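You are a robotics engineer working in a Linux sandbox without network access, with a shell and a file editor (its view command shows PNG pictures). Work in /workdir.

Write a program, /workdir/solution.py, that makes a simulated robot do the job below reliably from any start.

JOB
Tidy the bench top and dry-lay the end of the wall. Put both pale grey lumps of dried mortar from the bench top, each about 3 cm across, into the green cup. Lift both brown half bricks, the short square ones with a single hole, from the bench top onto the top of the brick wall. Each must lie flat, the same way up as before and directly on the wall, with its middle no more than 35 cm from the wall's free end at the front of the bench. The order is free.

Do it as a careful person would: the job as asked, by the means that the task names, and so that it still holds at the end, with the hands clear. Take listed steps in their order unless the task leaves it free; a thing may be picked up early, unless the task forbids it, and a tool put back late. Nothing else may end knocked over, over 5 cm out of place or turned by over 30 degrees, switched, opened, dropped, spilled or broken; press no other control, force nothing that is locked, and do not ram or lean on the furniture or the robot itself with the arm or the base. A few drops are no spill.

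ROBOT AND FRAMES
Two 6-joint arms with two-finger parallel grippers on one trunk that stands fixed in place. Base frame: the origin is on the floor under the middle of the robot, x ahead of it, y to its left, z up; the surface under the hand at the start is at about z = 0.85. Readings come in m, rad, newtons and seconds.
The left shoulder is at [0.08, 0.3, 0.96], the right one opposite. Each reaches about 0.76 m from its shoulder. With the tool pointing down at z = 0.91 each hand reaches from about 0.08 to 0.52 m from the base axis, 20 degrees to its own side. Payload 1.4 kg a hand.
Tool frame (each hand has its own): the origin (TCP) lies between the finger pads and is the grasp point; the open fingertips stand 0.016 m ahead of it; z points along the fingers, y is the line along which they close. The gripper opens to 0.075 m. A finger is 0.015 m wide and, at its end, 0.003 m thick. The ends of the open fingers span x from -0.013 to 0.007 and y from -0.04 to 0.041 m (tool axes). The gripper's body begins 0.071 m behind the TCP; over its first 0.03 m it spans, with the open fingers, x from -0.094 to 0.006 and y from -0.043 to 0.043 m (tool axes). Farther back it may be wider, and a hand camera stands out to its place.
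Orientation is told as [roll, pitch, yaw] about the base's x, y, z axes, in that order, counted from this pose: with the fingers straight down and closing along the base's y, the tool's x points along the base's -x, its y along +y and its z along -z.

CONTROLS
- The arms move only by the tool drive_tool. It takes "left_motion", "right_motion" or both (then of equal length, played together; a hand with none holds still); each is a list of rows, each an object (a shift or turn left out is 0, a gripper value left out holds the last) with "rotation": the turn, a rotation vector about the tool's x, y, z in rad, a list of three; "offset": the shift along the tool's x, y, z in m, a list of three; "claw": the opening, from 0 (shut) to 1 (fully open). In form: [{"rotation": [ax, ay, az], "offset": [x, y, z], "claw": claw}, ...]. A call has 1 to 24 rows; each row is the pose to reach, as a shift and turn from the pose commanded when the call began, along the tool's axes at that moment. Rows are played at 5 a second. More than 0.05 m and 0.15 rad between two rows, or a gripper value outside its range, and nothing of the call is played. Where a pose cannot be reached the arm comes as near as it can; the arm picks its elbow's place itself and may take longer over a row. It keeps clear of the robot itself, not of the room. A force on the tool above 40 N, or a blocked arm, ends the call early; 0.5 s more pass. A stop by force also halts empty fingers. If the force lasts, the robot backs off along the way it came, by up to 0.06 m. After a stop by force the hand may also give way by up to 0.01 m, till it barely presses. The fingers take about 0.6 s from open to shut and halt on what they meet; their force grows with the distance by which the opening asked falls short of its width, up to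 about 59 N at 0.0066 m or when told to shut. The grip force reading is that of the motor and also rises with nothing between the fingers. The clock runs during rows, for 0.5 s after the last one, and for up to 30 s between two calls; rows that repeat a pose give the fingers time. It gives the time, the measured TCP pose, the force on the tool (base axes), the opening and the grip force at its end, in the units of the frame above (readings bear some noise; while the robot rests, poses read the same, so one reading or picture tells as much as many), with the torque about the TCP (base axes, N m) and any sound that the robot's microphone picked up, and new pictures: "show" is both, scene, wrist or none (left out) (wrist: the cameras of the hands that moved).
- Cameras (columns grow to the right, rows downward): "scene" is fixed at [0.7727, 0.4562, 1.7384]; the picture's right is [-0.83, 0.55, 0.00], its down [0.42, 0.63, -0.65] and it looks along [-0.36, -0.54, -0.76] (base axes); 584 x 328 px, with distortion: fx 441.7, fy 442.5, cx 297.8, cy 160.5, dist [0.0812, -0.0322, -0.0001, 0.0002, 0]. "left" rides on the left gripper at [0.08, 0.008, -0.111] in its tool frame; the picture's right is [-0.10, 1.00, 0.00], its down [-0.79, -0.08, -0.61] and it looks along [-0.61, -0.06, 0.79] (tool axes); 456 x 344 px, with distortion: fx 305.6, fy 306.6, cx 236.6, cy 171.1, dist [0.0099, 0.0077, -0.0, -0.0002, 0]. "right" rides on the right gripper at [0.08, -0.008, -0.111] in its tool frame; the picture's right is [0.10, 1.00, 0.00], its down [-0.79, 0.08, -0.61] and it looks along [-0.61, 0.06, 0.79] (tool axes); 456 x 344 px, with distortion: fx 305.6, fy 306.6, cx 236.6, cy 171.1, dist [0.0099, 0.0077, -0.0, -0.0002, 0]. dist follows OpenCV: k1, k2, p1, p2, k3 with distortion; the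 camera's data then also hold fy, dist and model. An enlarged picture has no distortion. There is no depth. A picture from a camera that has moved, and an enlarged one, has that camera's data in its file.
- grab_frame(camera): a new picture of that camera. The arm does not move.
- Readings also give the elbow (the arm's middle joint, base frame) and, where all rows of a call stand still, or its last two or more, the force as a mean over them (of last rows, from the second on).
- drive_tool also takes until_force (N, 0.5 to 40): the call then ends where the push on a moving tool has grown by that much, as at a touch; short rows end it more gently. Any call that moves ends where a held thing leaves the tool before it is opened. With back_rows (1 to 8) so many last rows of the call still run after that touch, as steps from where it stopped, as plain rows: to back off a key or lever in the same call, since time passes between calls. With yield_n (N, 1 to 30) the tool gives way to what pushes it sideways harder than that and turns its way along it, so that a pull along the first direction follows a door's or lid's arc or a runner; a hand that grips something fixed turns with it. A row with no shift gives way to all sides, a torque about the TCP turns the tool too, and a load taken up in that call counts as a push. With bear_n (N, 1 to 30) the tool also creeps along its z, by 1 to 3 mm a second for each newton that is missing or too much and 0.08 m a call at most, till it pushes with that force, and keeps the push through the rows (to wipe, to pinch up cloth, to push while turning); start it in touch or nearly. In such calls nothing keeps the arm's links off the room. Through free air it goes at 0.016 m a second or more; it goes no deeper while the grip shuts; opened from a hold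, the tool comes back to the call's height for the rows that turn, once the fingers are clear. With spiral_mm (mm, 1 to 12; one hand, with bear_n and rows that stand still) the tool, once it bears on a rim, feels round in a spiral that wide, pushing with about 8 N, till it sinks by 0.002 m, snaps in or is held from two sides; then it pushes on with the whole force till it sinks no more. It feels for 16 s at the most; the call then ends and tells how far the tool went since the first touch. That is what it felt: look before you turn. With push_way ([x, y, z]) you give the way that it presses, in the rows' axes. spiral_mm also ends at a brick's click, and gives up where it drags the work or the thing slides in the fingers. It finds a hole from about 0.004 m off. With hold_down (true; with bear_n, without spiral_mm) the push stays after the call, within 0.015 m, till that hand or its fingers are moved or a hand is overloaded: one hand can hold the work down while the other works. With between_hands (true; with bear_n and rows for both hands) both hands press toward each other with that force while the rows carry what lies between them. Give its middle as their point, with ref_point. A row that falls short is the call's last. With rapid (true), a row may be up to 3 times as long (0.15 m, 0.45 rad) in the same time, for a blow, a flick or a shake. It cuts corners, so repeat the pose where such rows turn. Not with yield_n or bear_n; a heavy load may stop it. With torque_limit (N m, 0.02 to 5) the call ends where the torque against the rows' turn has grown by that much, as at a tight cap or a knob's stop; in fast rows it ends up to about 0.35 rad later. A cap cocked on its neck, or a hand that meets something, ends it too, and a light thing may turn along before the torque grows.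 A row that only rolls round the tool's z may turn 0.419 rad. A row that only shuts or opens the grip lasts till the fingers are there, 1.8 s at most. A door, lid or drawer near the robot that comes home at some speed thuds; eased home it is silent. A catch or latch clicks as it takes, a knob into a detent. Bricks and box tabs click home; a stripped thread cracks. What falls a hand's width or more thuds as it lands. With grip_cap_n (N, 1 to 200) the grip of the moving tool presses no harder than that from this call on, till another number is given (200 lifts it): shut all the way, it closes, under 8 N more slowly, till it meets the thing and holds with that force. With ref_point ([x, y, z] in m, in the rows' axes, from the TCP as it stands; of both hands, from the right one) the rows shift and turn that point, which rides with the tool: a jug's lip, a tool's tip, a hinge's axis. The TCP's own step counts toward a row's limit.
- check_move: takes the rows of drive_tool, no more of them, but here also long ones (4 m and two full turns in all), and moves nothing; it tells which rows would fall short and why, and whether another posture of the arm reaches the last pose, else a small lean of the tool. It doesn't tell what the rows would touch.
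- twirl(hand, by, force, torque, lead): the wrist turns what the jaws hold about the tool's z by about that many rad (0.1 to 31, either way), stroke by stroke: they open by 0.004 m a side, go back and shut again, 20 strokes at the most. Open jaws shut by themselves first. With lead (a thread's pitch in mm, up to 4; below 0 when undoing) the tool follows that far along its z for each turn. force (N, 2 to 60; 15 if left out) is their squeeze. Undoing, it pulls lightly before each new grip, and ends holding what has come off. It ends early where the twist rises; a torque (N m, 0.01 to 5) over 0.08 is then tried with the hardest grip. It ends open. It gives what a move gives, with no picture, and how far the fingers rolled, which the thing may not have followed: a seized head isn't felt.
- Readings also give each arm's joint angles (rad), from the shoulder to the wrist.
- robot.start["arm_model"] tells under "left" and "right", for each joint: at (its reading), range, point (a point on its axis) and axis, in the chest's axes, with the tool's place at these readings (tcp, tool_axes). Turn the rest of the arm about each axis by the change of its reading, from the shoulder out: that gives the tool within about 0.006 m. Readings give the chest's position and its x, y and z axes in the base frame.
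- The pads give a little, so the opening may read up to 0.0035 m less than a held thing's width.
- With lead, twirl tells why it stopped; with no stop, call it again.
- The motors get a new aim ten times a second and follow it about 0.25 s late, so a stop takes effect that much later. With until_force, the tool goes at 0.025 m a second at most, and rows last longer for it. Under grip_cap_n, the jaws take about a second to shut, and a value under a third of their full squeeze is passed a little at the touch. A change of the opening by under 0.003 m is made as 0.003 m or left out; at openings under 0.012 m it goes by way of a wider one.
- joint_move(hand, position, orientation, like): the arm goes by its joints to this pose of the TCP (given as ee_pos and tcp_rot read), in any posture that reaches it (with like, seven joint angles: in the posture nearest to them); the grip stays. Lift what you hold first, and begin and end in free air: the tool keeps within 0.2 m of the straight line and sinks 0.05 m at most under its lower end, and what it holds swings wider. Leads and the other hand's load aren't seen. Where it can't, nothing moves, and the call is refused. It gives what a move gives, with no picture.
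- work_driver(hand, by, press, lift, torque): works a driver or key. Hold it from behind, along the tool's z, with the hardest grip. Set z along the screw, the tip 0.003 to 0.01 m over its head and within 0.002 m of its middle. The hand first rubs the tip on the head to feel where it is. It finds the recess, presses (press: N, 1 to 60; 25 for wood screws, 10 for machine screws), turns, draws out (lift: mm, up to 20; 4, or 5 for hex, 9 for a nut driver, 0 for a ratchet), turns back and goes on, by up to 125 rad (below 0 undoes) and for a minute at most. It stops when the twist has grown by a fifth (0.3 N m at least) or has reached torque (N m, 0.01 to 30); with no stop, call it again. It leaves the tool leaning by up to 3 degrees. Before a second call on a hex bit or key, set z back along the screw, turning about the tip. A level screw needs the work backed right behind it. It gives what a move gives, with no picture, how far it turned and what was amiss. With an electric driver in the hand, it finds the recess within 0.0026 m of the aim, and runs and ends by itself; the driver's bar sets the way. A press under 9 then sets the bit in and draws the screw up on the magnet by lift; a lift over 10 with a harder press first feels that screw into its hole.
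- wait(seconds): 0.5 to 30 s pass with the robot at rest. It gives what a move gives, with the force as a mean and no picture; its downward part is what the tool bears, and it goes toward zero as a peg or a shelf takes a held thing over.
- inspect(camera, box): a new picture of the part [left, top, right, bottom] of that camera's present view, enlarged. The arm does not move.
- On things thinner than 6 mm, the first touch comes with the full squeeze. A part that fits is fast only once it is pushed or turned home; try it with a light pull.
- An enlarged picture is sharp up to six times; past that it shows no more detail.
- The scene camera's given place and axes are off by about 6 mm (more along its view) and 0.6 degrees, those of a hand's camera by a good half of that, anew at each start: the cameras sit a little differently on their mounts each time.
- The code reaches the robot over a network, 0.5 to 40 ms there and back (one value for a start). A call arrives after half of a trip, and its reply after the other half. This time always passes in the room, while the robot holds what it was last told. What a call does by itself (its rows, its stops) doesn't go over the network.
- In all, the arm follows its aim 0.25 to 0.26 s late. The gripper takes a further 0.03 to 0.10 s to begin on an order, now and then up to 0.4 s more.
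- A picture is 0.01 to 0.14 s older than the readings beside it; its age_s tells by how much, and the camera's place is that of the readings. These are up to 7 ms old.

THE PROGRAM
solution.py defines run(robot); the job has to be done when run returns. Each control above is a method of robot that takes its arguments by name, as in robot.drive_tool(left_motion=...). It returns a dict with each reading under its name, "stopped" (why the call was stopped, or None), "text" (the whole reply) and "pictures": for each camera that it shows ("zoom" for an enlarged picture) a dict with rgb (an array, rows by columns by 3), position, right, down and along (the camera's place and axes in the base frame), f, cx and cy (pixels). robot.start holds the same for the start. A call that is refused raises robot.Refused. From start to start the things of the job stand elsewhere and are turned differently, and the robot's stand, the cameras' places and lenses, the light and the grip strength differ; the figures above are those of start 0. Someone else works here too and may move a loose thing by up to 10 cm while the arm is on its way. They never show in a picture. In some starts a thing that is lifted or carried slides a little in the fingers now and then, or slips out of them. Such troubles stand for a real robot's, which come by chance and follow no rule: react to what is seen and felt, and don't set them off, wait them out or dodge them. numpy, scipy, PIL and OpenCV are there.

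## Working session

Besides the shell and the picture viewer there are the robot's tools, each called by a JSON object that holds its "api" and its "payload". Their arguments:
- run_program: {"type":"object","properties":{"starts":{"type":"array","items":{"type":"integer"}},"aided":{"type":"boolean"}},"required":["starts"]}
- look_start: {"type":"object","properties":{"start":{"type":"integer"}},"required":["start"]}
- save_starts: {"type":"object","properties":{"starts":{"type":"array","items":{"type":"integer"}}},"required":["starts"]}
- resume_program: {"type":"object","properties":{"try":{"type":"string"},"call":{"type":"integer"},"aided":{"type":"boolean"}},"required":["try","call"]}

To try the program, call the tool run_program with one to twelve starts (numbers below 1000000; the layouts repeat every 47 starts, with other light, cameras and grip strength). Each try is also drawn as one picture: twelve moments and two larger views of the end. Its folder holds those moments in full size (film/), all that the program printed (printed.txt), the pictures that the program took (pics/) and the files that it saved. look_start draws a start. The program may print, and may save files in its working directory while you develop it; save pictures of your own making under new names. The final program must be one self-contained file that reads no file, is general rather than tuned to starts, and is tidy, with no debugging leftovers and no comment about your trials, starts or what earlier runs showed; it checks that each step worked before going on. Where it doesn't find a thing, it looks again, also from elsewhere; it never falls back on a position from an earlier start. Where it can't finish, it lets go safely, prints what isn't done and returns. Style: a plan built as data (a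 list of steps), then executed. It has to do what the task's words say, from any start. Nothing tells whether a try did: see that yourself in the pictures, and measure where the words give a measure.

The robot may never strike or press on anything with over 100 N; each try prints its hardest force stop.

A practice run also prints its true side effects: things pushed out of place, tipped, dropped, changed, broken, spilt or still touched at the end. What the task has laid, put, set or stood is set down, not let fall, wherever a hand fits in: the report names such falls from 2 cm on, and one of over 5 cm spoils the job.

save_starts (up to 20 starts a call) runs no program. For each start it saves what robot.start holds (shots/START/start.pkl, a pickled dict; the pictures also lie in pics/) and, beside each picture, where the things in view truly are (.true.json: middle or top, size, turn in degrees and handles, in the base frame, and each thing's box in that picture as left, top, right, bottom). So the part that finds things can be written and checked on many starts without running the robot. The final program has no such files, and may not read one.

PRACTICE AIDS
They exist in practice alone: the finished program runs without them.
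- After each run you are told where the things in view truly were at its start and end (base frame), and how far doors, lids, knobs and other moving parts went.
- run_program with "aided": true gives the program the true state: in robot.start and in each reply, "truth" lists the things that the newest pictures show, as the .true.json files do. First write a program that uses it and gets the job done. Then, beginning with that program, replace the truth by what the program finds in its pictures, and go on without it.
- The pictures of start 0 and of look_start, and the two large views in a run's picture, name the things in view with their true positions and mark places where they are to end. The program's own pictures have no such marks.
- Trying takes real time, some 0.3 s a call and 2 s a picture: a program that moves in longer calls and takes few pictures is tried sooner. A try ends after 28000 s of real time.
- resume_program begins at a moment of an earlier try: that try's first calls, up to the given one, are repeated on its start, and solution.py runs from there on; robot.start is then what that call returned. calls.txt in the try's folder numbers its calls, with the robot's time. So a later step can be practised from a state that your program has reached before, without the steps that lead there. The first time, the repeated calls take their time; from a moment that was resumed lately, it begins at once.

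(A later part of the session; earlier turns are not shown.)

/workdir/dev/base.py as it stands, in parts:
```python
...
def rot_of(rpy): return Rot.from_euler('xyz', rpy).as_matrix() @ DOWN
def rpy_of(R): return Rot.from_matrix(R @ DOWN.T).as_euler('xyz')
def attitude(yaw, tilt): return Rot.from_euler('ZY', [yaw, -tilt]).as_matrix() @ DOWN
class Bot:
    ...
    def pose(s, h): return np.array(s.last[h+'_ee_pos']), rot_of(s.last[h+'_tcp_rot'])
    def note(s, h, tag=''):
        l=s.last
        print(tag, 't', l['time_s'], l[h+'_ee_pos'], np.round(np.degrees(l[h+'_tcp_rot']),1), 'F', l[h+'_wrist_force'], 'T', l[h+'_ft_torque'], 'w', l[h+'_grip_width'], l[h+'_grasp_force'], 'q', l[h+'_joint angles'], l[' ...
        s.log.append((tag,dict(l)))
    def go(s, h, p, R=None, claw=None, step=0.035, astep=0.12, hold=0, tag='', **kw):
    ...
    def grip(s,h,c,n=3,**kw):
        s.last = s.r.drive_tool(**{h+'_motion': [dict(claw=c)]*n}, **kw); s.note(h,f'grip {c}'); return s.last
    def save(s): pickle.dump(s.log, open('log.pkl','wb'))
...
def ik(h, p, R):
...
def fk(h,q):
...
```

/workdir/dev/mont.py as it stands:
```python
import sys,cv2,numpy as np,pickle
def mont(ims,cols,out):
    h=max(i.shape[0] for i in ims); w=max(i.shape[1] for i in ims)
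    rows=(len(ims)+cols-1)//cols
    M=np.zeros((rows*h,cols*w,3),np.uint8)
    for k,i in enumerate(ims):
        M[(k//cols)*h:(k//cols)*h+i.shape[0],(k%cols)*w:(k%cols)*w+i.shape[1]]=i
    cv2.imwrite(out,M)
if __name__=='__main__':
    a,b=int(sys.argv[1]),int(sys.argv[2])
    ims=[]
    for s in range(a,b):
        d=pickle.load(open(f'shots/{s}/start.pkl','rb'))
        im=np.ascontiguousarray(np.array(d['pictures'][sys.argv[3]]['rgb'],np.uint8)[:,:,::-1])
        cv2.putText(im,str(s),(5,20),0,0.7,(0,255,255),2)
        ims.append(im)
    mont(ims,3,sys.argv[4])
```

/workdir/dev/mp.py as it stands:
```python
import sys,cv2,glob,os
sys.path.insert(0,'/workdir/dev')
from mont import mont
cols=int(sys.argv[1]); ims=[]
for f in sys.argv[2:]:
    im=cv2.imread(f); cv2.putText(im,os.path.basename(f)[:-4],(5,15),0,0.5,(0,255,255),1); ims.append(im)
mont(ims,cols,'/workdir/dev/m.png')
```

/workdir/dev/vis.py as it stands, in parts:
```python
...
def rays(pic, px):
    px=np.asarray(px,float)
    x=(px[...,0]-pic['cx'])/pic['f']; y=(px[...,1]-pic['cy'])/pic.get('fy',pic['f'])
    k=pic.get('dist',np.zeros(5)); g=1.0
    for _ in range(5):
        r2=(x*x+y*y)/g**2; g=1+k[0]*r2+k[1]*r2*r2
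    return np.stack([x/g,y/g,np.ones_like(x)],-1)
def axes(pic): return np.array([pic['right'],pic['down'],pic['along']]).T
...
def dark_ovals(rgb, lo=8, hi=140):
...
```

View /workdir/dev/m.png

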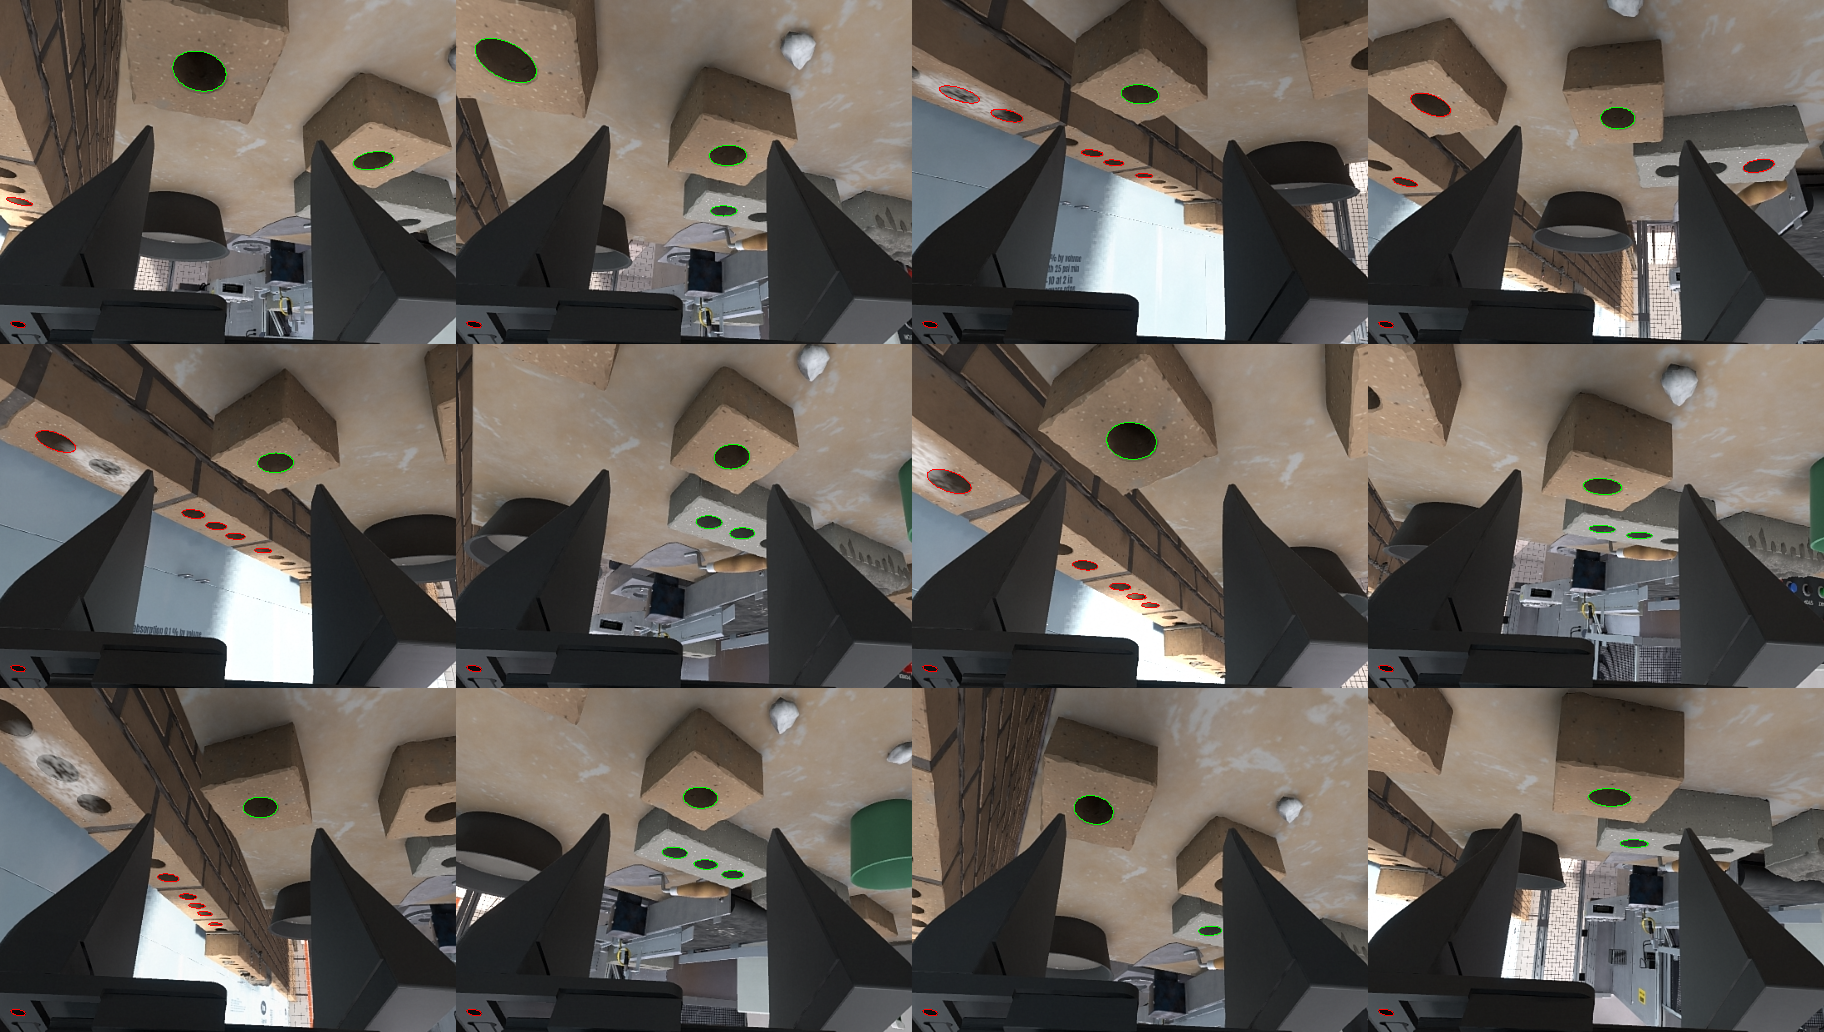

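```bash
cd /workdir; cat > dev/exp_common.py <<'E'
from scipy.optimize import least_squares
def P(*a): print(*a, file=open('notes.txt','a'))
def proj(pic, Pt):
    d = np.atleast_2d(Pt) - pic['position']
    z = d@pic['along']; x = d@pic['right']/z; y = d@pic['down']/z
    k = pic.get('dist', np.zeros(5)); r2 = x*x+y*y; g = 1+k[0]*r2+k[1]*r2*r2
    return np.c_[pic['cx']+pic['f']*x*g, pic['cy']+pic.get('fy',pic['f'])*y*g]
def holes(pic):
    out=[]
    for e,pts in dark_ovals(pic['rgb']):
        d=rays(pic,pts)@axes(pic).T
        if d[:,2].max()>-0.05: continue
        xy=(d[:,:2]/-d[:,2:]*1000).astype(np.float32)
        (cx,cy),(a,b),ang=cv2.fitEllipse(xy)
        u=np.array([-cy,cx]);u/=np.linalg.norm(u); t=np.radians(ang)
        w=np.hypot(a*(u@[np.cos(t),np.sin(t)]),b*(u@[-np.sin(t),np.cos(t)]))
        out.append(pic['position']+np.array([cx,cy,-1000])*0.0345/w)
    return out
def settle(b,h,p,R,tol=0.0015,n=6,**kw):
    for i in range(n):
        b.go(h,p,R,hold=1,**kw)
        if np.linalg.norm(b.pose(h)[0]-p)<tol: break
def zoom(b,c,half=0.1):
    sc=b.r.start['pictures']['scene']
    u = proj(sc,c)[0]; r = half*sc['f']/np.linalg.norm(c-sc['position'])
    u=np.clip(u,[r,r],[584-r,328-r])
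    z = b.r.inspect(camera='scene', box=[int(u[0]-r),int(u[1]-r),int(u[0]+r),int(u[1]+r)])
    P('   truth',[(t['centre'],t['yaw'],t['tilt']) for t in z['truth'] if t['name']=='half brick'])
    return z
def grasp_pose(hole,yaw,tilt,side,depth):
    R=attitude(yaw,tilt); c,s=np.cos(tilt),np.sin(tilt)
    D=0.016*c+0.006*s-depth
    z1=(D-0.006*s)/c; z2=(D+0.0194*s)/(c+0.9*s)
    mid=np.array([(0.006-0.0194+0.9*z2)/2,-side*0.029,(z1+z2)/2])
    return hole-R@mid,R
E
cat dev/base.py dev/vis.py dev/exp_common.py > solution.py; cat >> solution.py <<'E'
def run(robot):
    b = Bot(robot); h='right'
    T = robot.start['truth']
    br = [t for t in T if t['name']=='half brick'][0]
    p,R = b.pose('left'); b.go('left', p+[-0.03,0,0.12]); b.go('left', [0.3,0.4,1.05], attitude(0.5,0.5))
    p,R = b.pose(h); b.go(h, p+[0,0,0.1])
    for tilt,depth in [(25,0.02),(25,0.026),(42,0.02),(25,0.014)]:
        P('=====',tilt,depth)
        tilt=np.radians(tilt)
        hole=np.array(br['centre'][:2]+[0.907]); yaw=np.radians((br['yaw']+45)%90-45)
        g,R=grasp_pose(hole,yaw,tilt,1,depth)
        settle(b,h,g+[0,0,0.045],R,claw=0.72)
        pic=robot.grab_frame(camera=h)['pictures'][h]
        H=min(holes(pic),key=lambda x:np.linalg.norm(x-hole)); P('hole err',(H-hole).round(4))
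        g,R=grasp_pose(H,yaw,tilt,1,depth)
        settle(b,h,g+[0,0,0.028],R)
        settle(b,h,g,R,step=0.007,n=3); robot.grab_frame(camera=h); zoom(b,g)
        b.grip(h,0,n=5,show='wrist'); zoom(b,g)
        settle(b,h,g+[0,0,0.04],R,step=0.007,n=4,tol=0.003); robot.grab_frame(camera=h); zoom(b,g)
        b.last=robot.wait(seconds=4); b.note(h,'wait'); zoom(b,g)
        settle(b,h,g+[0,0,0.0],R,step=0.005,n=4,tol=0.001)
        b.grip(h,0.72,n=5,show='wrist'); zoom(b,g)
        settle(b,h,g+[0,0,0.05],R,step=0.01,n=2); z=zoom(b,g)
        br=min([t for t in z['truth'] if t['name']=='half brick'],key=lambda t:np.linalg.norm(t['centre']-hole))
    b.save()
E
```

```text
(no output)
```

{"api": "run_program", "payload": {"starts": [0], "aided": true}}

```text
start 0: the program ran to its end; ended at 131 s after 124 calls; force stops 0; side effects: none; picture: runs/007_start0/film.png
truly, at the start (base frame, m): mortar dropping middle [0.504, -0.114, 0.86], turned -133.0 degrees; mixing cup middle [0.512, 0.122, 0.893], turned -149.0 degrees; mortar dropping middle [0.452, 0.011, 0.858], turned -155.0 degrees; half brick middle [0.557, -0.311, 0.878], turned -81.0 degrees; brick wall top top [0.5, -0.491, 0.894], turned -90.0 degrees; half brick middle [0.596, -0.13, 0.878], turned -90.0 degrees; mortared block middle [0.711, 0.235, 0.887], turned -88.0 degrees; face brick middle [0.711, 0.49, 0.878], turned -94.0 degrees; concrete block middle [0.711, -0.02, 0.878], turned -87.0 degrees
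truly, at the end (base frame, m): mortar dropping middle [0.504, -0.114, 0.86], turned -133.0 degrees; mixing cup middle [0.512, 0.122, 0.893], turned -149.0 degrees; mortar dropping middle [0.452, 0.011, 0.858], turned -155.0 degrees; half brick middle [0.558, -0.32, 0.878], turned -89.0 degrees; half brick middle [0.596, -0.13, 0.878], turned -90.0 degrees; concrete block middle [0.711, -0.02, 0.878], turned -87.0 degrees; mortar tub middle [0.971, -0.245, 0.89], turned -90.0 degrees
```

```bash
cd /workdir; d=$(ls -d runs/* | tail -1); sed 's/ q \[.*\]//; s/ T \[[^]]*\]//; s/  */ /g' $d/notes.txt | tail -n +4; ls $d/pics | grep png | tr '\n' ' '
```

```text
===== 25 0.02
go [ 0.5485 -0.283 0.949 ] t 5.9 [0.5451, -0.2877, 0.9606] [ -0.3 -25.7 8.4] F [-10.1, 0.0, -3.0] w 0.054 0.0 None
go [ 0.5485 -0.283 0.949 ] t 6.8 [0.5487, -0.2834, 0.9507] [ -0.2 -25.4 9. ] F [-3.3, -0.8, -0.6] w 0.054 0.1 None
go [ 0.5485 -0.283 0.949 ] t 7.7 [0.5497, -0.283, 0.9492] [ -0.1 -25.2 9. ] F [-4.9, -1.3, -2.0] w 0.054 0.1 None
hole err [-0.0035 -0.001 0.0042]
go [ 0.545 -0.284 0.9363] t 8.7 [0.546, -0.2827, 0.9317] [ 0.1 -24.3 9. ] F [4.0, -1.0, 1.3] w 0.054 0.1 None
go [ 0.545 -0.284 0.9363] t 9.6 [0.546, -0.283, 0.9316] [ 0.1 -24.4 9.1] F [6.1, 0.5, 0.4] w 0.054 0.0 None
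go [ 0.545 -0.284 0.9363] t 10.5 [0.545, -0.2832, 0.9343] [ 0.2 -25. 9.1] F [5.8, 0.1, -0.4] w 0.054 0.1 None
go [ 0.545 -0.284 0.9363] t 11.4 [0.5452, -0.2833, 0.9368] [ 0.1 -25.3 9.2] F [5.1, -0.3, 1.5] w 0.054 0.2 None
go [ 0.545 -0.284 0.9083] t 13.1 [0.5442, -0.2847, 0.9157] [ 0. -25.4 9.1] F [-0.9, 0.9, 0.1] w 0.054 0.1 None
go [ 0.545 -0.284 0.9083] t 14.2 [0.5463, -0.284, 0.913] [ 0. -25.9 9.2] F [1.4, -0.1, 1.9] w 0.054 0.2 None
go [ 0.545 -0.284 0.9083] t 15.1 [0.5453, -0.2838, 0.9101] [ 0. -25.3 8.9] F [-3.1, -0.6, 0.7] w 0.054 0.0 None
 truth [([0.557, -0.311, 0.878], -81.0, 0), ([0.596, -0.13, 0.878], -90.0, 0)]
grip 0 t 16.9 [0.5454, -0.283, 0.9098] [ 0.1 -25.3 9.3] F [-0.1, -1.7, 1.7] w 0.03 58.8 None
 truth [([0.557, -0.311, 0.878], -82.0, 0), ([0.596, -0.13, 0.878], -90.0, 0)]
go [ 0.545 -0.284 0.9483] t 18.8 [0.5264, -0.2834, 0.9181] [ 1.2 -18.7 8.5] F [-9.1, 0.0, -9.5] w 0.0298 58.6 None
go [ 0.545 -0.284 0.9483] t 20.7 [0.5386, -0.282, 0.9262] [ 1.1 -21.6 8.2] F [-1.0, 0.3, -10.4] w 0.0298 59.0 None
go [ 0.545 -0.284 0.9483] t 22.4 [0.5429, -0.2816, 0.9457] [ 0.4 -24.5 8.8] F [12.1, -0.2, -6.3] w 0.0298 58.8 None
go [ 0.545 -0.284 0.9483] t 23.3 [0.5431, -0.2843, 0.9473] [ 0.2 -24.7 8.7] F [0.7, 1.6, -11.2] w 0.0298 58.4 None
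 truth [([0.553, -0.311, 0.913], -83.0, 1), ([0.596, -0.13, 0.878], -90.0, 0)]
wait t 27.9 [0.5436, -0.2842, 0.9484] [ 0. -24.8 8.8] F [-0.3, 0.5, -10.2] w 0.0298 58.5 None
 truth [([0.554, -0.312, 0.914], -83.0, 1), ([0.596, -0.13, 0.878], -90.0, 0)]
go [ 0.545 -0.284 0.9083] t 30.4 [0.5493, -0.2851, 0.9243] [ -0.4 -26.4 9.3] F [2.9, 0.5, -6.2] w 0.0298 58.2 None
go [ 0.545 -0.284 0.9083] t 31.9 [0.5468, -0.2848, 0.9119] [ -0.2 -25.9 9.2] F [-4.9, 0.3, -8.0] w 0.0298 58.0 None
go [ 0.545 -0.284 0.9083] t 32.8 [0.5467, -0.2832, 0.9116] [ -0.1 -25.7 9.1] F [-1.8, -0.9, -6.0] w 0.0298 58.3 None
go [ 0.545 -0.284 0.9083] t 33.7 [0.5468, -0.2849, 0.9114] [ -0.1 -25.7 9. ] F [-6.4, 0.9, -7.2] w 0.0298 58.3 None
grip 0.72 t 35.4 [0.5623, -0.2866, 0.9246] [ -1.4 -29.5 9.4] F [0.0, 0.4, -2.7] w 0.0538 0.1 None
 truth [([0.558, -0.312, 0.878], -83.0, 0), ([0.596, -0.13, 0.878], -90.0, 0)]
go [ 0.545 -0.284 0.9583] t 37.0 [0.5493, -0.2862, 0.9654] [ -1.1 -26.9 9.3] F [-2.8, -0.6, -1.2] w 0.0538 0.0 None
go [ 0.545 -0.284 0.9583] t 37.9 [0.5454, -0.2839, 0.9662] [ -0.4 -25.9 9.3] F [-5.7, 0.2, -2.6] w 0.0538 0.0 None
 truth [([0.558, -0.312, 0.878], -83.0, 0), ([0.596, -0.13, 0.878], -90.0, 0)]
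===== 25 0.026
go [ 0.551 -0.2836 0.943 ] t 38.8 [0.5505, -0.2832, 0.9453] [ 0.3 -24.6 7.3] F [0.4, -0.1, 2.3] w 0.0538 0.1 None
go [ 0.551 -0.2836 0.943 ] t 39.7 [0.5506, -0.2842, 0.9387] [ 0.1 -24.6 6.9] F [2.3, -1.0, 1.0] w 0.0538 0.0 None
go [ 0.551 -0.2836 0.943 ] t 40.6 [0.5509, -0.2842, 0.9374] [ 0.1 -24.7 6.9] F [6.3, 1.1, 0.8] w 0.0538 0.1 None
go [ 0.551 -0.2836 0.943 ] t 41.5 [0.5503, -0.284, 0.941] [ 0.1 -24.6 6.9] F [-4.4, -0.5, -2.6] w 0.0538 0.1 None
go [ 0.551 -0.2836 0.943 ] t 42.5 [0.5514, -0.2837, 0.9421] [ 0. -24.9 7. ] F [3.3, 0.1, -0.2] w 0.0538 0.1 None
hole err [-0.0031 -0.0019 0.0039]
go [ 0.5479 -0.2855 0.9299] t 43.4 [0.5484, -0.2843, 0.9307] [ 0. -24.7 6.9] F [6.9, 0.3, 1.1] w 0.0538 0.1 None
go [ 0.5479 -0.2855 0.9299] t 44.3 [0.5477, -0.2853, 0.9303] [ 0. -24.7 6.8] F [6.0, 0.8, 1.9] w 0.0538 0.1 None
go [ 0.5479 -0.2855 0.9019] t 46.0 [0.5492, -0.2852, 0.9058] [ -0.1 -26.3 6.9] F [5.3, 0.6, 1.4] w 0.0539 0.1 None
go [ 0.5479 -0.2855 0.9019] t 46.9 [0.5479, -0.2857, 0.9077] [ -0.1 -25.7 7.2] F [-9.3, 0.6, -1.2] w 0.0538 0.1 None
go [ 0.5479 -0.2855 0.9019] t 47.9 [0.5486, -0.2861, 0.9066] [ -0.1 -25.7 7.1] F [2.3, 0.1, 1.5] w 0.0538 0.0 None
 truth [([0.558, -0.312, 0.878], -83.0, 0), ([0.596, -0.13, 0.878], -90.0, 0)]
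grip 0 t 49.6 [0.5484, -0.2843, 0.9053] [ 0.1 -25.6 7.6] F [-3.1, -1.5, 1.6] w 0.03 59.0 None
 truth [([0.558, -0.312, 0.878], -84.0, 0), ([0.596, -0.13, 0.878], -90.0, 0)]
go [ 0.5479 -0.2855 0.9419] t 51.5 [0.5362, -0.284, 0.912] [ 1. -20.1 6.7] F [-6.9, -1.2, -8.8] w 0.03 58.8 None
go [ 0.5479 -0.2855 0.9419] t 53.2 [0.5377, -0.2843, 0.92] [ 1.1 -20.3 6.5] F [0.5, -0.5, -9.8] w 0.03 59.0 None
go [ 0.5479 -0.2855 0.9419] t 54.7 [0.545, -0.2844, 0.9418] [ 0.3 -24.5 6.8] F [15.6, 0.8, -6.0] w 0.03 59.2 None
go [ 0.5479 -0.2855 0.9419] t 55.6 [0.5472, -0.2859, 0.943] [ 0. -25.1 6.7] F [5.9, -0.4, -7.8] w 0.03 59.3 None
 truth [([0.554, -0.314, 0.913], -85.0, 0), ([0.596, -0.13, 0.878], -90.0, 0)]
wait t 60.2 [0.5472, -0.286, 0.9431] [ 0. -25.1 6.7] F [5.3, 0.3, -7.3] w 0.03 58.9 None
 truth [([0.554, -0.314, 0.914], -85.0, 0), ([0.596, -0.13, 0.878], -90.0, 0)]
go [ 0.5479 -0.2855 0.9019] t 62.7 [0.5503, -0.2862, 0.9132] [ -0.2 -26.1 6.8] F [3.4, 0.1, -6.3] w 0.03 59.1 None
go [ 0.5479 -0.2855 0.9019] t 64.0 [0.5502, -0.2864, 0.9075] [ -0.1 -26. 6.9] F [-1.4, 0.2, -5.9] w 0.03 57.9 None
go [ 0.5479 -0.2855 0.9019] t 65.1 [0.5504, -0.2854, 0.907] [ -0.1 -25.8 7.2] F [-6.9, 0.0, -5.7] w 0.03 59.2 None
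go [ 0.5479 -0.2855 0.9019] t 66.2 [0.5504, -0.2864, 0.9068] [ -0.1 -25.7 7.1] F [-9.9, 0.2, -5.7] w 0.03 58.6 None
grip 0.72 t 68.0 [0.5603, -0.2879, 0.9106] [ -1.2 -28.1 7.5] F [-2.1, -0.3, -2.0] w 0.0538 0.1 None
 truth [([0.558, -0.314, 0.878], -85.0, 0), ([0.596, -0.13, 0.878], -90.0, 0)]
go [ 0.5479 -0.2855 0.9519] t 69.7 [0.5558, -0.2878, 0.9581] [ -1. -27.2 7.5] F [-3.0, 0.8, -2.5] w 0.0539 0.0 None
go [ 0.5479 -0.2855 0.9519] t 70.8 [0.5501, -0.2866, 0.9591] [ -0.5 -25.9 7.2] F [-2.9, 0.4, -2.2] w 0.0539 0.1 None
 truth [([0.559, -0.314, 0.878], -85.0, 0), ([0.596, -0.13, 0.878], -90.0, 0)]
===== 42 0.02
go [ 0.5551 -0.2852 0.9479] t 72.1 [0.5525, -0.2835, 0.9454] [ 0.1 -41.1 5.1] F [3.7, 0.2, 0.9] w 0.0539 0.0 None
go [ 0.5551 -0.2852 0.9479] t 73.0 [0.5542, -0.2843, 0.9463] [ 0.1 -41.5 5. ] F [2.7, 0.7, -0.9] w 0.0539 0.0 None
go [ 0.5551 -0.2852 0.9479] t 73.9 [0.5556, -0.2846, 0.9471] [ 0.1 -41.9 4.9] F [1.0, 0.6, -0.9] w 0.0539 0.1 None
hole err [-0.0045 -0.0038 0.0031]
go [ 0.5507 -0.2891 0.934 ] t 74.9 [0.5522, -0.29, 0.9349] [ 0.3 -42.4 4.6] F [4.1, 0.2, 0.0] w 0.0539 0.1 None
go [ 0.5507 -0.2891 0.934 ] t 75.8 [0.5514, -0.2897, 0.9346] [ 0.1 -42.3 4.7] F [2.2, 1.0, 0.1] w 0.0539 0.0 None
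go [ 0.5507 -0.2891 0.906 ] t 77.5 [0.5507, -0.2895, 0.9168] [ -0.3 -43.2 5.4] F [0.2, 0.3, 1.3] w 0.0539 0.0 None
go [ 0.5507 -0.2891 0.906 ] t 78.6 [0.5514, -0.2894, 0.9081] [ -0.2 -42.6 5.3] F [-3.5, 1.0, 1.6] w 0.0539 0.2 None
go [ 0.5507 -0.2891 0.906 ] t 79.5 [0.5525, -0.2893, 0.9069] [ -0.3 -42.4 5.1] F [-3.0, 0.4, 1.3] w 0.0539 0.2 None
 truth [([0.559, -0.314, 0.878], -85.0, 0), ([0.596, -0.13, 0.878], -90.0, 0)]
grip 0 t 81.3 [0.5526, -0.2861, 0.9064] [ 0.2 -42.4 5.9] F [-4.8, -0.6, 0.5] w 0.03 58.8 None
 truth [([0.559, -0.314, 0.878], -85.0, 0), ([0.596, -0.13, 0.878], -90.0, 0)]
go [ 0.5507 -0.2891 0.946 ] t 83.2 [0.536, -0.2876, 0.913] [ 0.8 -36.3 4.5] F [-4.8, 1.1, -7.5] w 0.03 59.3 None
go [ 0.5507 -0.2891 0.946 ] t 85.1 [0.5326, -0.2875, 0.9167] [ 1.2 -35.8 3.6] F [3.5, -0.2, -10.4] w 0.03 58.9 None
go [ 0.5507 -0.2891 0.946 ] t 86.8 [0.5396, -0.2892, 0.9363] [ 0.7 -39.2 4. ] F [-0.1, 0.8, -10.4] w 0.03 59.0 None
go [ 0.5507 -0.2891 0.946 ] t 88.2 [0.5485, -0.2899, 0.9454] [ -0.1 -41.8 5.1] F [6.8, 0.6, -8.2] w 0.03 59.1 None
 truth [([0.552, -0.318, 0.914], -87.0, 0), ([0.596, -0.13, 0.878], -90.0, 0)]
wait t 92.8 [0.5488, -0.2899, 0.9459] [ -0.1 -41.9 5.1] F [1.5, 0.3, -10.6] w 0.03 59.2 None
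 truth [([0.552, -0.318, 0.914], -87.0, 0), ([0.596, -0.13, 0.878], -90.0, 0)]
go [ 0.5507 -0.2891 0.906 ] t 95.1 [0.5589, -0.2901, 0.9273] [ -0.3 -44. 5.3] F [0.6, 1.1, -6.1] w 0.03 58.7 None
go [ 0.5507 -0.2891 0.906 ] t 96.8 [0.5566, -0.2895, 0.9098] [ -0.1 -42.8 5.1] F [1.0, 0.4, -4.0] w 0.03 58.9 None
go [ 0.5507 -0.2891 0.906 ] t 97.9 [0.5561, -0.29, 0.9098] [ -0.2 -43.2 5.2] F [5.1, -0.3, -3.1] w 0.03 59.1 None
go [ 0.5507 -0.2891 0.906 ] t 99.0 [0.5558, -0.289, 0.9096] [ -0.4 -43.4 5.3] F [3.1, -0.8, -4.4] w 0.03 59.0 None
grip 0.72 t 100.7 [0.5677, -0.2907, 0.9215] [ -1.4 -46.9 5.5] F [2.4, 0.3, -2.8] w 0.0539 0.1 None
 truth [([0.56, -0.318, 0.878], -87.0, 0), ([0.596, -0.13, 0.878], -90.0, 0)]
go [ 0.5507 -0.2891 0.956 ] t 102.3 [0.5578, -0.2906, 0.9686] [ -1.4 -45.5 6. ] F [-0.8, 0.9, -2.7] w 0.0539 0.1 None
go [ 0.5507 -0.2891 0.956 ] t 103.4 [0.5517, -0.2889, 0.968] [ -0.6 -43.2 5.5] F [-5.7, 0.1, -0.5] w 0.0539 0.1 None
 truth [([0.56, -0.318, 0.878], -87.0, 0), ([0.596, -0.13, 0.878], -90.0, 0)]
===== 25 0.014
go [ 0.554 -0.2893 0.955 ] t 104.7 [0.5541, -0.2897, 0.956] [ 0.6 -25.1 2.8] F [-7.9, -0.5, -2.9] w 0.0539 0.0 None
hole err [-0.0025 -0.0013 0.0035]
go [ 0.5515 -0.2906 0.9415] t 105.6 [0.5515, -0.2909, 0.9405] [ 0.1 -24.3 2.8] F [-0.5, 0.1, 1.2] w 0.0539 0.1 None
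go [ 0.5515 -0.2906 0.9135] t 107.2 [0.5518, -0.2907, 0.9106] [ 0.1 -24.7 2.9] F [5.0, -0.3, 1.6] w 0.0539 0.0 None
go [ 0.5515 -0.2906 0.9135] t 108.1 [0.5519, -0.2914, 0.91] [ -0.2 -24.9 2.9] F [6.0, -0.2, 1.1] w 0.0539 1.0 None
go [ 0.5515 -0.2906 0.9135] t 109.0 [0.5518, -0.2903, 0.9118] [ -0.1 -25.1 3.1] F [6.1, -0.3, 0.4] w 0.0539 0.1 None
 truth [([0.56, -0.318, 0.878], -87.0, 0), ([0.596, -0.13, 0.878], -90.0, 0)]
grip 0 t 110.7 [0.5515, -0.2887, 0.9112] [ 0. -25.1 3.5] F [0.1, -0.3, 0.0] w 0.03 59.1 None
 truth [([0.56, -0.319, 0.878], -88.0, 0), ([0.596, -0.13, 0.878], -90.0, 0)]
go [ 0.5515 -0.2906 0.9535] t 112.8 [0.5342, -0.2879, 0.9301] [ 0.9 -19.5 2.8] F [-8.1, -0.4, -11.1] w 0.0298 59.8 None
go [ 0.5515 -0.2906 0.9535] t 114.6 [0.5451, -0.2883, 0.9391] [ 0.9 -22.2 2.4] F [-0.6, 0.2, -9.9] w 0.0298 59.1 None
go [ 0.5515 -0.2906 0.9535] t 115.9 [0.5504, -0.2895, 0.9498] [ 0.4 -24.3 2.9] F [3.5, 0.7, -8.3] w 0.0298 59.7 None
go [ 0.5515 -0.2906 0.9535] t 116.8 [0.5508, -0.2901, 0.9542] [ 0. -24.9 2.9] F [4.9, 0.9, -7.8] w 0.0298 58.7 None
 truth [([0.558, -0.319, 0.919], -88.0, 0), ([0.596, -0.13, 0.878], -90.0, 0)]
wait t 121.3 [0.5508, -0.2902, 0.9545] [ 0. -24.9 2.9] F [5.7, -0.7, -8.6] w 0.0298 59.5 None
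 truth [([0.558, -0.319, 0.92], -89.0, 0), ([0.596, -0.13, 0.878], -90.0, 0)]
go [ 0.5515 -0.2906 0.9135] t 123.8 [0.5555, -0.2913, 0.9248] [ -0.1 -26. 3.1] F [3.0, 0.2, -6.5] w 0.0298 58.8 None
go [ 0.5515 -0.2906 0.9135] t 125.1 [0.5532, -0.2913, 0.9145] [ -0.1 -25.6 3.1] F [3.6, 0.4, -6.6] w 0.0298 58.7 None
go [ 0.5515 -0.2906 0.9135] t 126.1 [0.5527, -0.2911, 0.9137] [ -0.1 -25.5 3.1] F [2.2, 0.8, -7.8] w 0.0298 58.8 None
go [ 0.5515 -0.2906 0.9135] t 127.0 [0.5509, -0.2914, 0.9131] [ -0.3 -25. 3.1] F [-4.2, 0.1, -9.1] w 0.0298 59.0 None
grip 0.72 t 128.7 [0.5658, -0.2936, 0.9315] [ -1.3 -29.3 3.4] F [0.8, 0.7, -2.4] w 0.0538 0.0 None
 truth [([0.558, -0.32, 0.878], -89.0, 0), ([0.596, -0.13, 0.878], -90.0, 0)]
go [ 0.5515 -0.2906 0.9635] t 130.2 [0.5569, -0.2923, 0.9773] [ -1.1 -27.8 3.4] F [-9.1, 0.8, -4.3] w 0.0538 0.1 None
go [ 0.5515 -0.2906 0.9635] t 131.3 [0.5541, -0.2909, 0.9748] [ -0.1 -26.5 3.2] F [-1.8, 0.1, 1.1] w 0.0538 0.1 None
 truth [([0.558, -0.32, 0.878], -89.0, 0), ([0.596, -0.13, 0.878], -90.0, 0)]
000_left.png 000_right.png 000_scene.png 008_right.png 017_right.png 018_zoom.png 019_right.png 021_zoom.png 027_right.png 028_zoom.png 031_zoom.png 037_right.png 038_zoom.png 041_zoom.png 048_right.png 055_right.png 056_zoom.png 057_right.png 059_zoom.png 065_right.png 066_zoom.png 069_zoom.png 075_right.png 076_zoom.png 079_zoom.png 084_right.png 091_right.png 092_zoom.png 093_right.png 094_zoom.png 101_right.png 102_zoom.png 104_zoom.png 110_right.png 112_zoom.png 115_zoom.png 117_right.png 123_right.png 124_zoom.png 125_right.png 126_zoom.png 132_right.png 133_zoom.png 136_zoom.png 141_right.png 143_zoom.png 146_zoom.png 
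```

```bash
cd /workdir; cat dev/base.py dev/vis.py dev/exp_common.py > solution.py; cat >> solution.py <<'E'
def run(robot):
    b = Bot(robot); h='right'
    p,R = b.pose(h); b.go(h, p+[0,0,0.1])
    pc=np.array([0.45,-0.25,1.02]); Rc=attitude(0.1,0.5)
    b.last=robot.joint_move(hand=h,position=list(pc),orientation=list(rpy_of(Rc))); b.note(h,'jm')
    rng=np.random.default_rng(0); out=[]
    def rec(tag): out.append((tag,ik(h,pc,Rc),dict(b.last)))
    rec('jm')
    for i in range(24):
        big=i%4==0
        while True:
            p=np.array([0.5,-0.2,1.0])+rng.uniform(-1,1,3)*[0.08,0.12,0.03] if big else pc+rng.normal(size=3)*[0.002,0.005,0.01][i%4-1]
            R=attitude(rng.uniform(-0.3,0.7),rng.uniform(0.3,0.7)) if big else Rc
            q=ik(h,p,R)
            if q is not None and q[2]>0.55: break
        d=Rc.T@(p-pc); rv=Rot.from_matrix(Rc.T@R).as_rotvec()
        n = int(max(1, np.ceil(np.linalg.norm(d)/0.02), np.ceil(np.linalg.norm(rv)/0.1)))
        b.last=robot.drive_tool(right_motion=[dict(offset=list(d*k/n),rotation=list(rv*k/n)) for k in range(1,n+1)])
        pc,Rc=p,R; rec('move')
        for w in (0.5,1,3):
            b.last=robot.wait(seconds=w); rec('w')
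    pickle.dump(out,open('out.pkl','wb'))
E
cd runs/007_start0/pics; python3 /workdir/dev/mp.py 3 008_right.png 017_right.png 027_right.png 084_right.png 101_right.png 028_zoom.png
```

```text
(no output)
```

{"api": "run_program", "payload": {"starts": [0,12]}}

```text
start 0: the program ran to its end; ended at 170 s after 98 calls; force stops 0; side effects: none; picture: runs/008_start0/film.png
truly, at the start (base frame, m): mortar dropping middle [0.504, -0.114, 0.86], turned -133.0 degrees; mixing cup middle [0.512, 0.122, 0.893], turned -149.0 degrees; mortar dropping middle [0.452, 0.011, 0.858], turned -155.0 degrees; half brick middle [0.557, -0.311, 0.878], turned -81.0 degrees; brick wall top top [0.5, -0.491, 0.894], turned -90.0 degrees; half brick middle [0.596, -0.13, 0.878], turned -90.0 degrees; mortared block middle [0.711, 0.235, 0.887], turned -88.0 degrees; face brick middle [0.711, 0.49, 0.878], turned -94.0 degrees; concrete block middle [0.711, -0.02, 0.878], turned -87.0 degrees
truly, at the end (base frame, m): mortar dropping middle [0.504, -0.114, 0.86], turned -133.0 degrees; mixing cup middle [0.512, 0.122, 0.893], turned -149.0 degrees; mortar dropping middle [0.452, 0.011, 0.858], turned -155.0 degrees; half brick middle [0.557, -0.311, 0.878], turned -81.0 degrees; brick wall top top [0.5, -0.491, 0.894], turned -90.0 degrees; half brick middle [0.596, -0.13, 0.878], turned -90.0 degrees; concrete block middle [0.711, -0.02, 0.878], turned -87.0 degrees; mortared block middle [0.711, 0.235, 0.887], turned -88.0 degrees; face brick middle [0.711, 0.49, 0.878], turned -94.0 degrees

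start 12: the program ran to its end; ended at 170 s after 98 calls; force stops 0; side effects: none; picture: runs/008_start12/film.png
truly, at the start (base frame, m): mortar dropping middle [0.434, -0.104, 0.86], turned -129.0 degrees; mixing cup middle [0.414, 0.105, 0.893], turned -177.0 degrees; mortar dropping middle [0.553, 0.006, 0.858], turned 2.0 degrees; half brick middle [0.525, -0.239, 0.878], turned 107.0 degrees; brick wall top top [0.55, -0.441, 0.894], turned -90.0 degrees; half brick middle [0.575, -0.091, 0.878], turned 106.0 degrees; mortared block middle [0.715, 0.246, 0.887], turned -88.0 degrees; face brick middle [0.715, 0.501, 0.878], turned -94.0 degrees; concrete block middle [0.715, -0.009, 0.878], turned -87.0 degrees
truly, at the end (base frame, m): mortar dropping middle [0.434, -0.104, 0.86], turned -129.0 degrees; mixing cup middle [0.414, 0.105, 0.893], turned -177.0 degrees; mortar dropping middle [0.553, 0.006, 0.858], turned 2.0 degrees; half brick middle [0.525, -0.239, 0.878], turned 107.0 degrees; brick wall top top [0.55, -0.441, 0.894], turned -90.0 degrees; half brick middle [0.575, -0.091, 0.878], turned 106.0 degrees; concrete block middle [0.715, -0.009, 0.878], turned -87.0 degrees; mortared block middle [0.715, 0.246, 0.887], turned -88.0 degrees; face brick middle [0.715, 0.501, 0.878], turned -94.0 degrees
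```

```bash
cd /workdir; cat > dev/a3.py <<'E'
import sys; sys.path.insert(0,'dev')
from base import *
np.set_printoptions(precision=1,suppress=True,linewidth=200,formatter={'float':lambda x:f'{x:5.0f}'})
for st in (0,12):
  out=pickle.load(open(f'runs/008_start{st}/out.pkl','rb')); qp=out[0][1]
  for i,(tag,qc,l) in enumerate(out[:33 if st==0 else 17]):
    q=ik('right',l['right_ee_pos'],rot_of(l['right_tcp_rot']))
    print(tag.ljust(4),(qc-qp)*1e3 if tag=='move' else ' '*37,(q-qc)*1e3,(np.array(l['right_ee_pos'])-fk('right',qc)[0])*1e3,l['right_wrist_force']); qp=qc
E
python3 dev/a3.py
```

```text
jm                                         [   -3     7   -11     6    -7    -8] [    1    -0     1] [-2.2, -0.2, -1.1]
move [   22   191   -18  -252   235   335] [   -1   -11    14     1    -2    -4] [   -4    -1    -0] [-1.8, -0.2, -0.6]
w                                          [   -1   -11    13     2    -2    -4] [   -4    -1     0] [-3.0, -1.6, -1.0]
w                                          [   -1   -11    13     1    -2    -4] [   -4    -1    -0] [-4.7, -1.8, -0.4]
w                                          [   -0   -10    12     2    -2    -4] [   -3    -1     0] [-3.1, -0.6, -0.2]
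move [    6     4   -14    11     3     5] [    0   -10    15   -11    -3    -5] [   -1     0     0] [-5.3, -0.7, -1.4]
w                                          [    1   -10    14   -10    -2    -5] [   -1     0     0] [-4.5, -1.7, -1.6]
w                                          [    1   -10    13   -10    -2    -5] [   -1     0     0] [-3.8, -0.9, -2.0]
w                                          [    1    -9    12    -9    -2    -4] [   -1     0     1] [-3.2, -1.8, -1.4]
move [  -14   -18    37   -22    -8   -12] [    8     7    -2    -0     5     3] [    0     3    -2] [7.4, 4.0, 2.1]
w                                          [    7     8    -2     1     4     2] [    0     3    -3] [3.8, 1.2, 2.0]
w                                          [    7     7    -1     0     4     2] [    0     3    -3] [3.5, 2.4, 1.6]
w                                          [    7     7    -0    -0     3     2] [   -0     3    -3] [2.6, 1.3, 1.2]
move [  -57   -11    26   -26   -32   -49] [    7    13     1     4    10     6] [   -1     2    -6] [3.2, 1.2, 0.8]
w                                          [    6    10     6    -1     7     4] [   -1     2    -6] [5.5, 0.2, 1.4]
w                                          [    5    10     6    -1     7     4] [   -1     1    -6] [4.1, 1.4, -0.2]
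w                                          [    5     9     7    -1     6     4] [   -1     1    -6] [4.6, 0.9, 0.5]
move [  -53   341  -796   636  -298  -495] [    2   -14    14    -7     4     3] [   -1     1     3] [-12.0, 0.0, -5.8]
w                                          [    3   -12    11    -6     5     3] [   -1     1     3] [-6.0, -0.3, -4.3]
w                                          [    3   -14    14    -8     5     3] [   -1     1     3] [-6.8, 1.0, -3.8]
w                                          [    2   -13    12    -7     5     3] [   -1     0     3] [-6.6, 0.3, -3.7]
move [   -1    25   -55    30    -0    -1] [    3   -15    17   -12     4     4] [   -1     1     3] [-8.0, 0.6, -4.3]
w                                          [    3   -16    17   -12     4     4] [   -1     1     3] [-7.2, 0.2, -3.7]
w                                          [    3   -16    17   -12     4     4] [   -1     1     3] [-6.4, -0.4, -4.0]
w                                          [    3   -14    15   -10     4     4] [   -1     1     3] [-6.8, 1.0, -3.9]
move [    4   -10    -2    12     2     4] [    0    -3     6    -6     3    -0] [    0    -0    -0] [-9.1, 0.0, -5.2]
w                                          [   -1    -5    10    -9     1    -2] [    0    -1     0] [-5.4, -0.2, -2.4]
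w                                          [   -1    -5    10    -9     1    -2] [    0    -1     0] [-5.7, 0.0, -3.6]
w                                          [   -1    -4     8    -8     1    -2] [    1    -1     0] [-5.6, -0.3, -3.5]
move [  -17   -23    79   -55    -7   -15] [    6    13     7    -1     5     6] [   -0     2    -8] [9.6, 0.9, 4.3]
w                                          [    6    16     1     3     5     6] [   -0     2    -8] [6.5, 0.5, 1.7]
w                                          [    6    16     1     3     5     6] [   -0     2    -8] [7.3, 1.1, 3.1]
w                                          [    5    12     8    -1     5     5] [   -0     2    -8] [4.6, 0.3, 2.7]
jm                                         [   -2     8    -6     4    -3    -8] [    1    -1    -1] [6.0, -0.1, 2.7]
move [   22   191   -18  -252   235   335] [   -1    -5     9    10    -4    -6] [   -4    -1    -2] [-6.4, -1.8, -2.1]
w                                          [   -2    -6    10     9    -7    -6] [   -4    -1    -2] [-4.7, -1.3, -1.3]
w                                          [   -2    -7    12     7    -6    -6] [   -4    -1    -2] [-4.6, -1.0, -2.4]
w                                          [   -1    -6    10     8    -5    -6] [   -4    -1    -2] [-4.4, -1.5, -1.0]
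move [    6     4   -14    11     3     5] [   -1    -9     9    -3    -3    -0] [   -1    -0     1] [-4.7, -0.7, -1.2]
w                                          [   -1    -9     9    -4    -4    -1] [   -1    -0     1] [-3.3, -1.6, -2.1]
w                                          [   -1    -9     9    -4    -4    -0] [   -1    -0     1] [-4.5, -1.6, -1.7]
w                                          [   -1    -8     7    -3    -4    -0] [   -1     0     1] [-3.4, -1.5, -1.1]
move [  -14   -18    37   -22    -8   -12] [    7     9    -5     5     4     6] [   -0     3    -3] [4.3, 1.4, 0.7]
w                                          [    6     9    -4     4     3     6] [   -0     3    -3] [3.7, 0.8, 2.2]
w                                          [    7    10    -4     5     4     7] [   -0     3    -3] [3.3, 1.5, 1.2]
w                                          [    6     9    -4     4     4     7] [   -0     2    -3] [3.4, 0.3, -0.1]
move [  -57   -11    26   -26   -32   -49] [    4    12    -4     7     8     6] [   -1     1    -5] [5.4, 0.9, 1.5]
w                                          [    4    13    -4     8    10     7] [   -1     1    -5] [4.5, 1.3, 0.8]
w                                          [    4    13    -4     8    10     6] [   -1     0    -5] [4.1, 0.4, 0.3]
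w                                          [    4    13    -4     8    11     8] [   -1     0    -5] [4.6, 1.2, 0.5]
```

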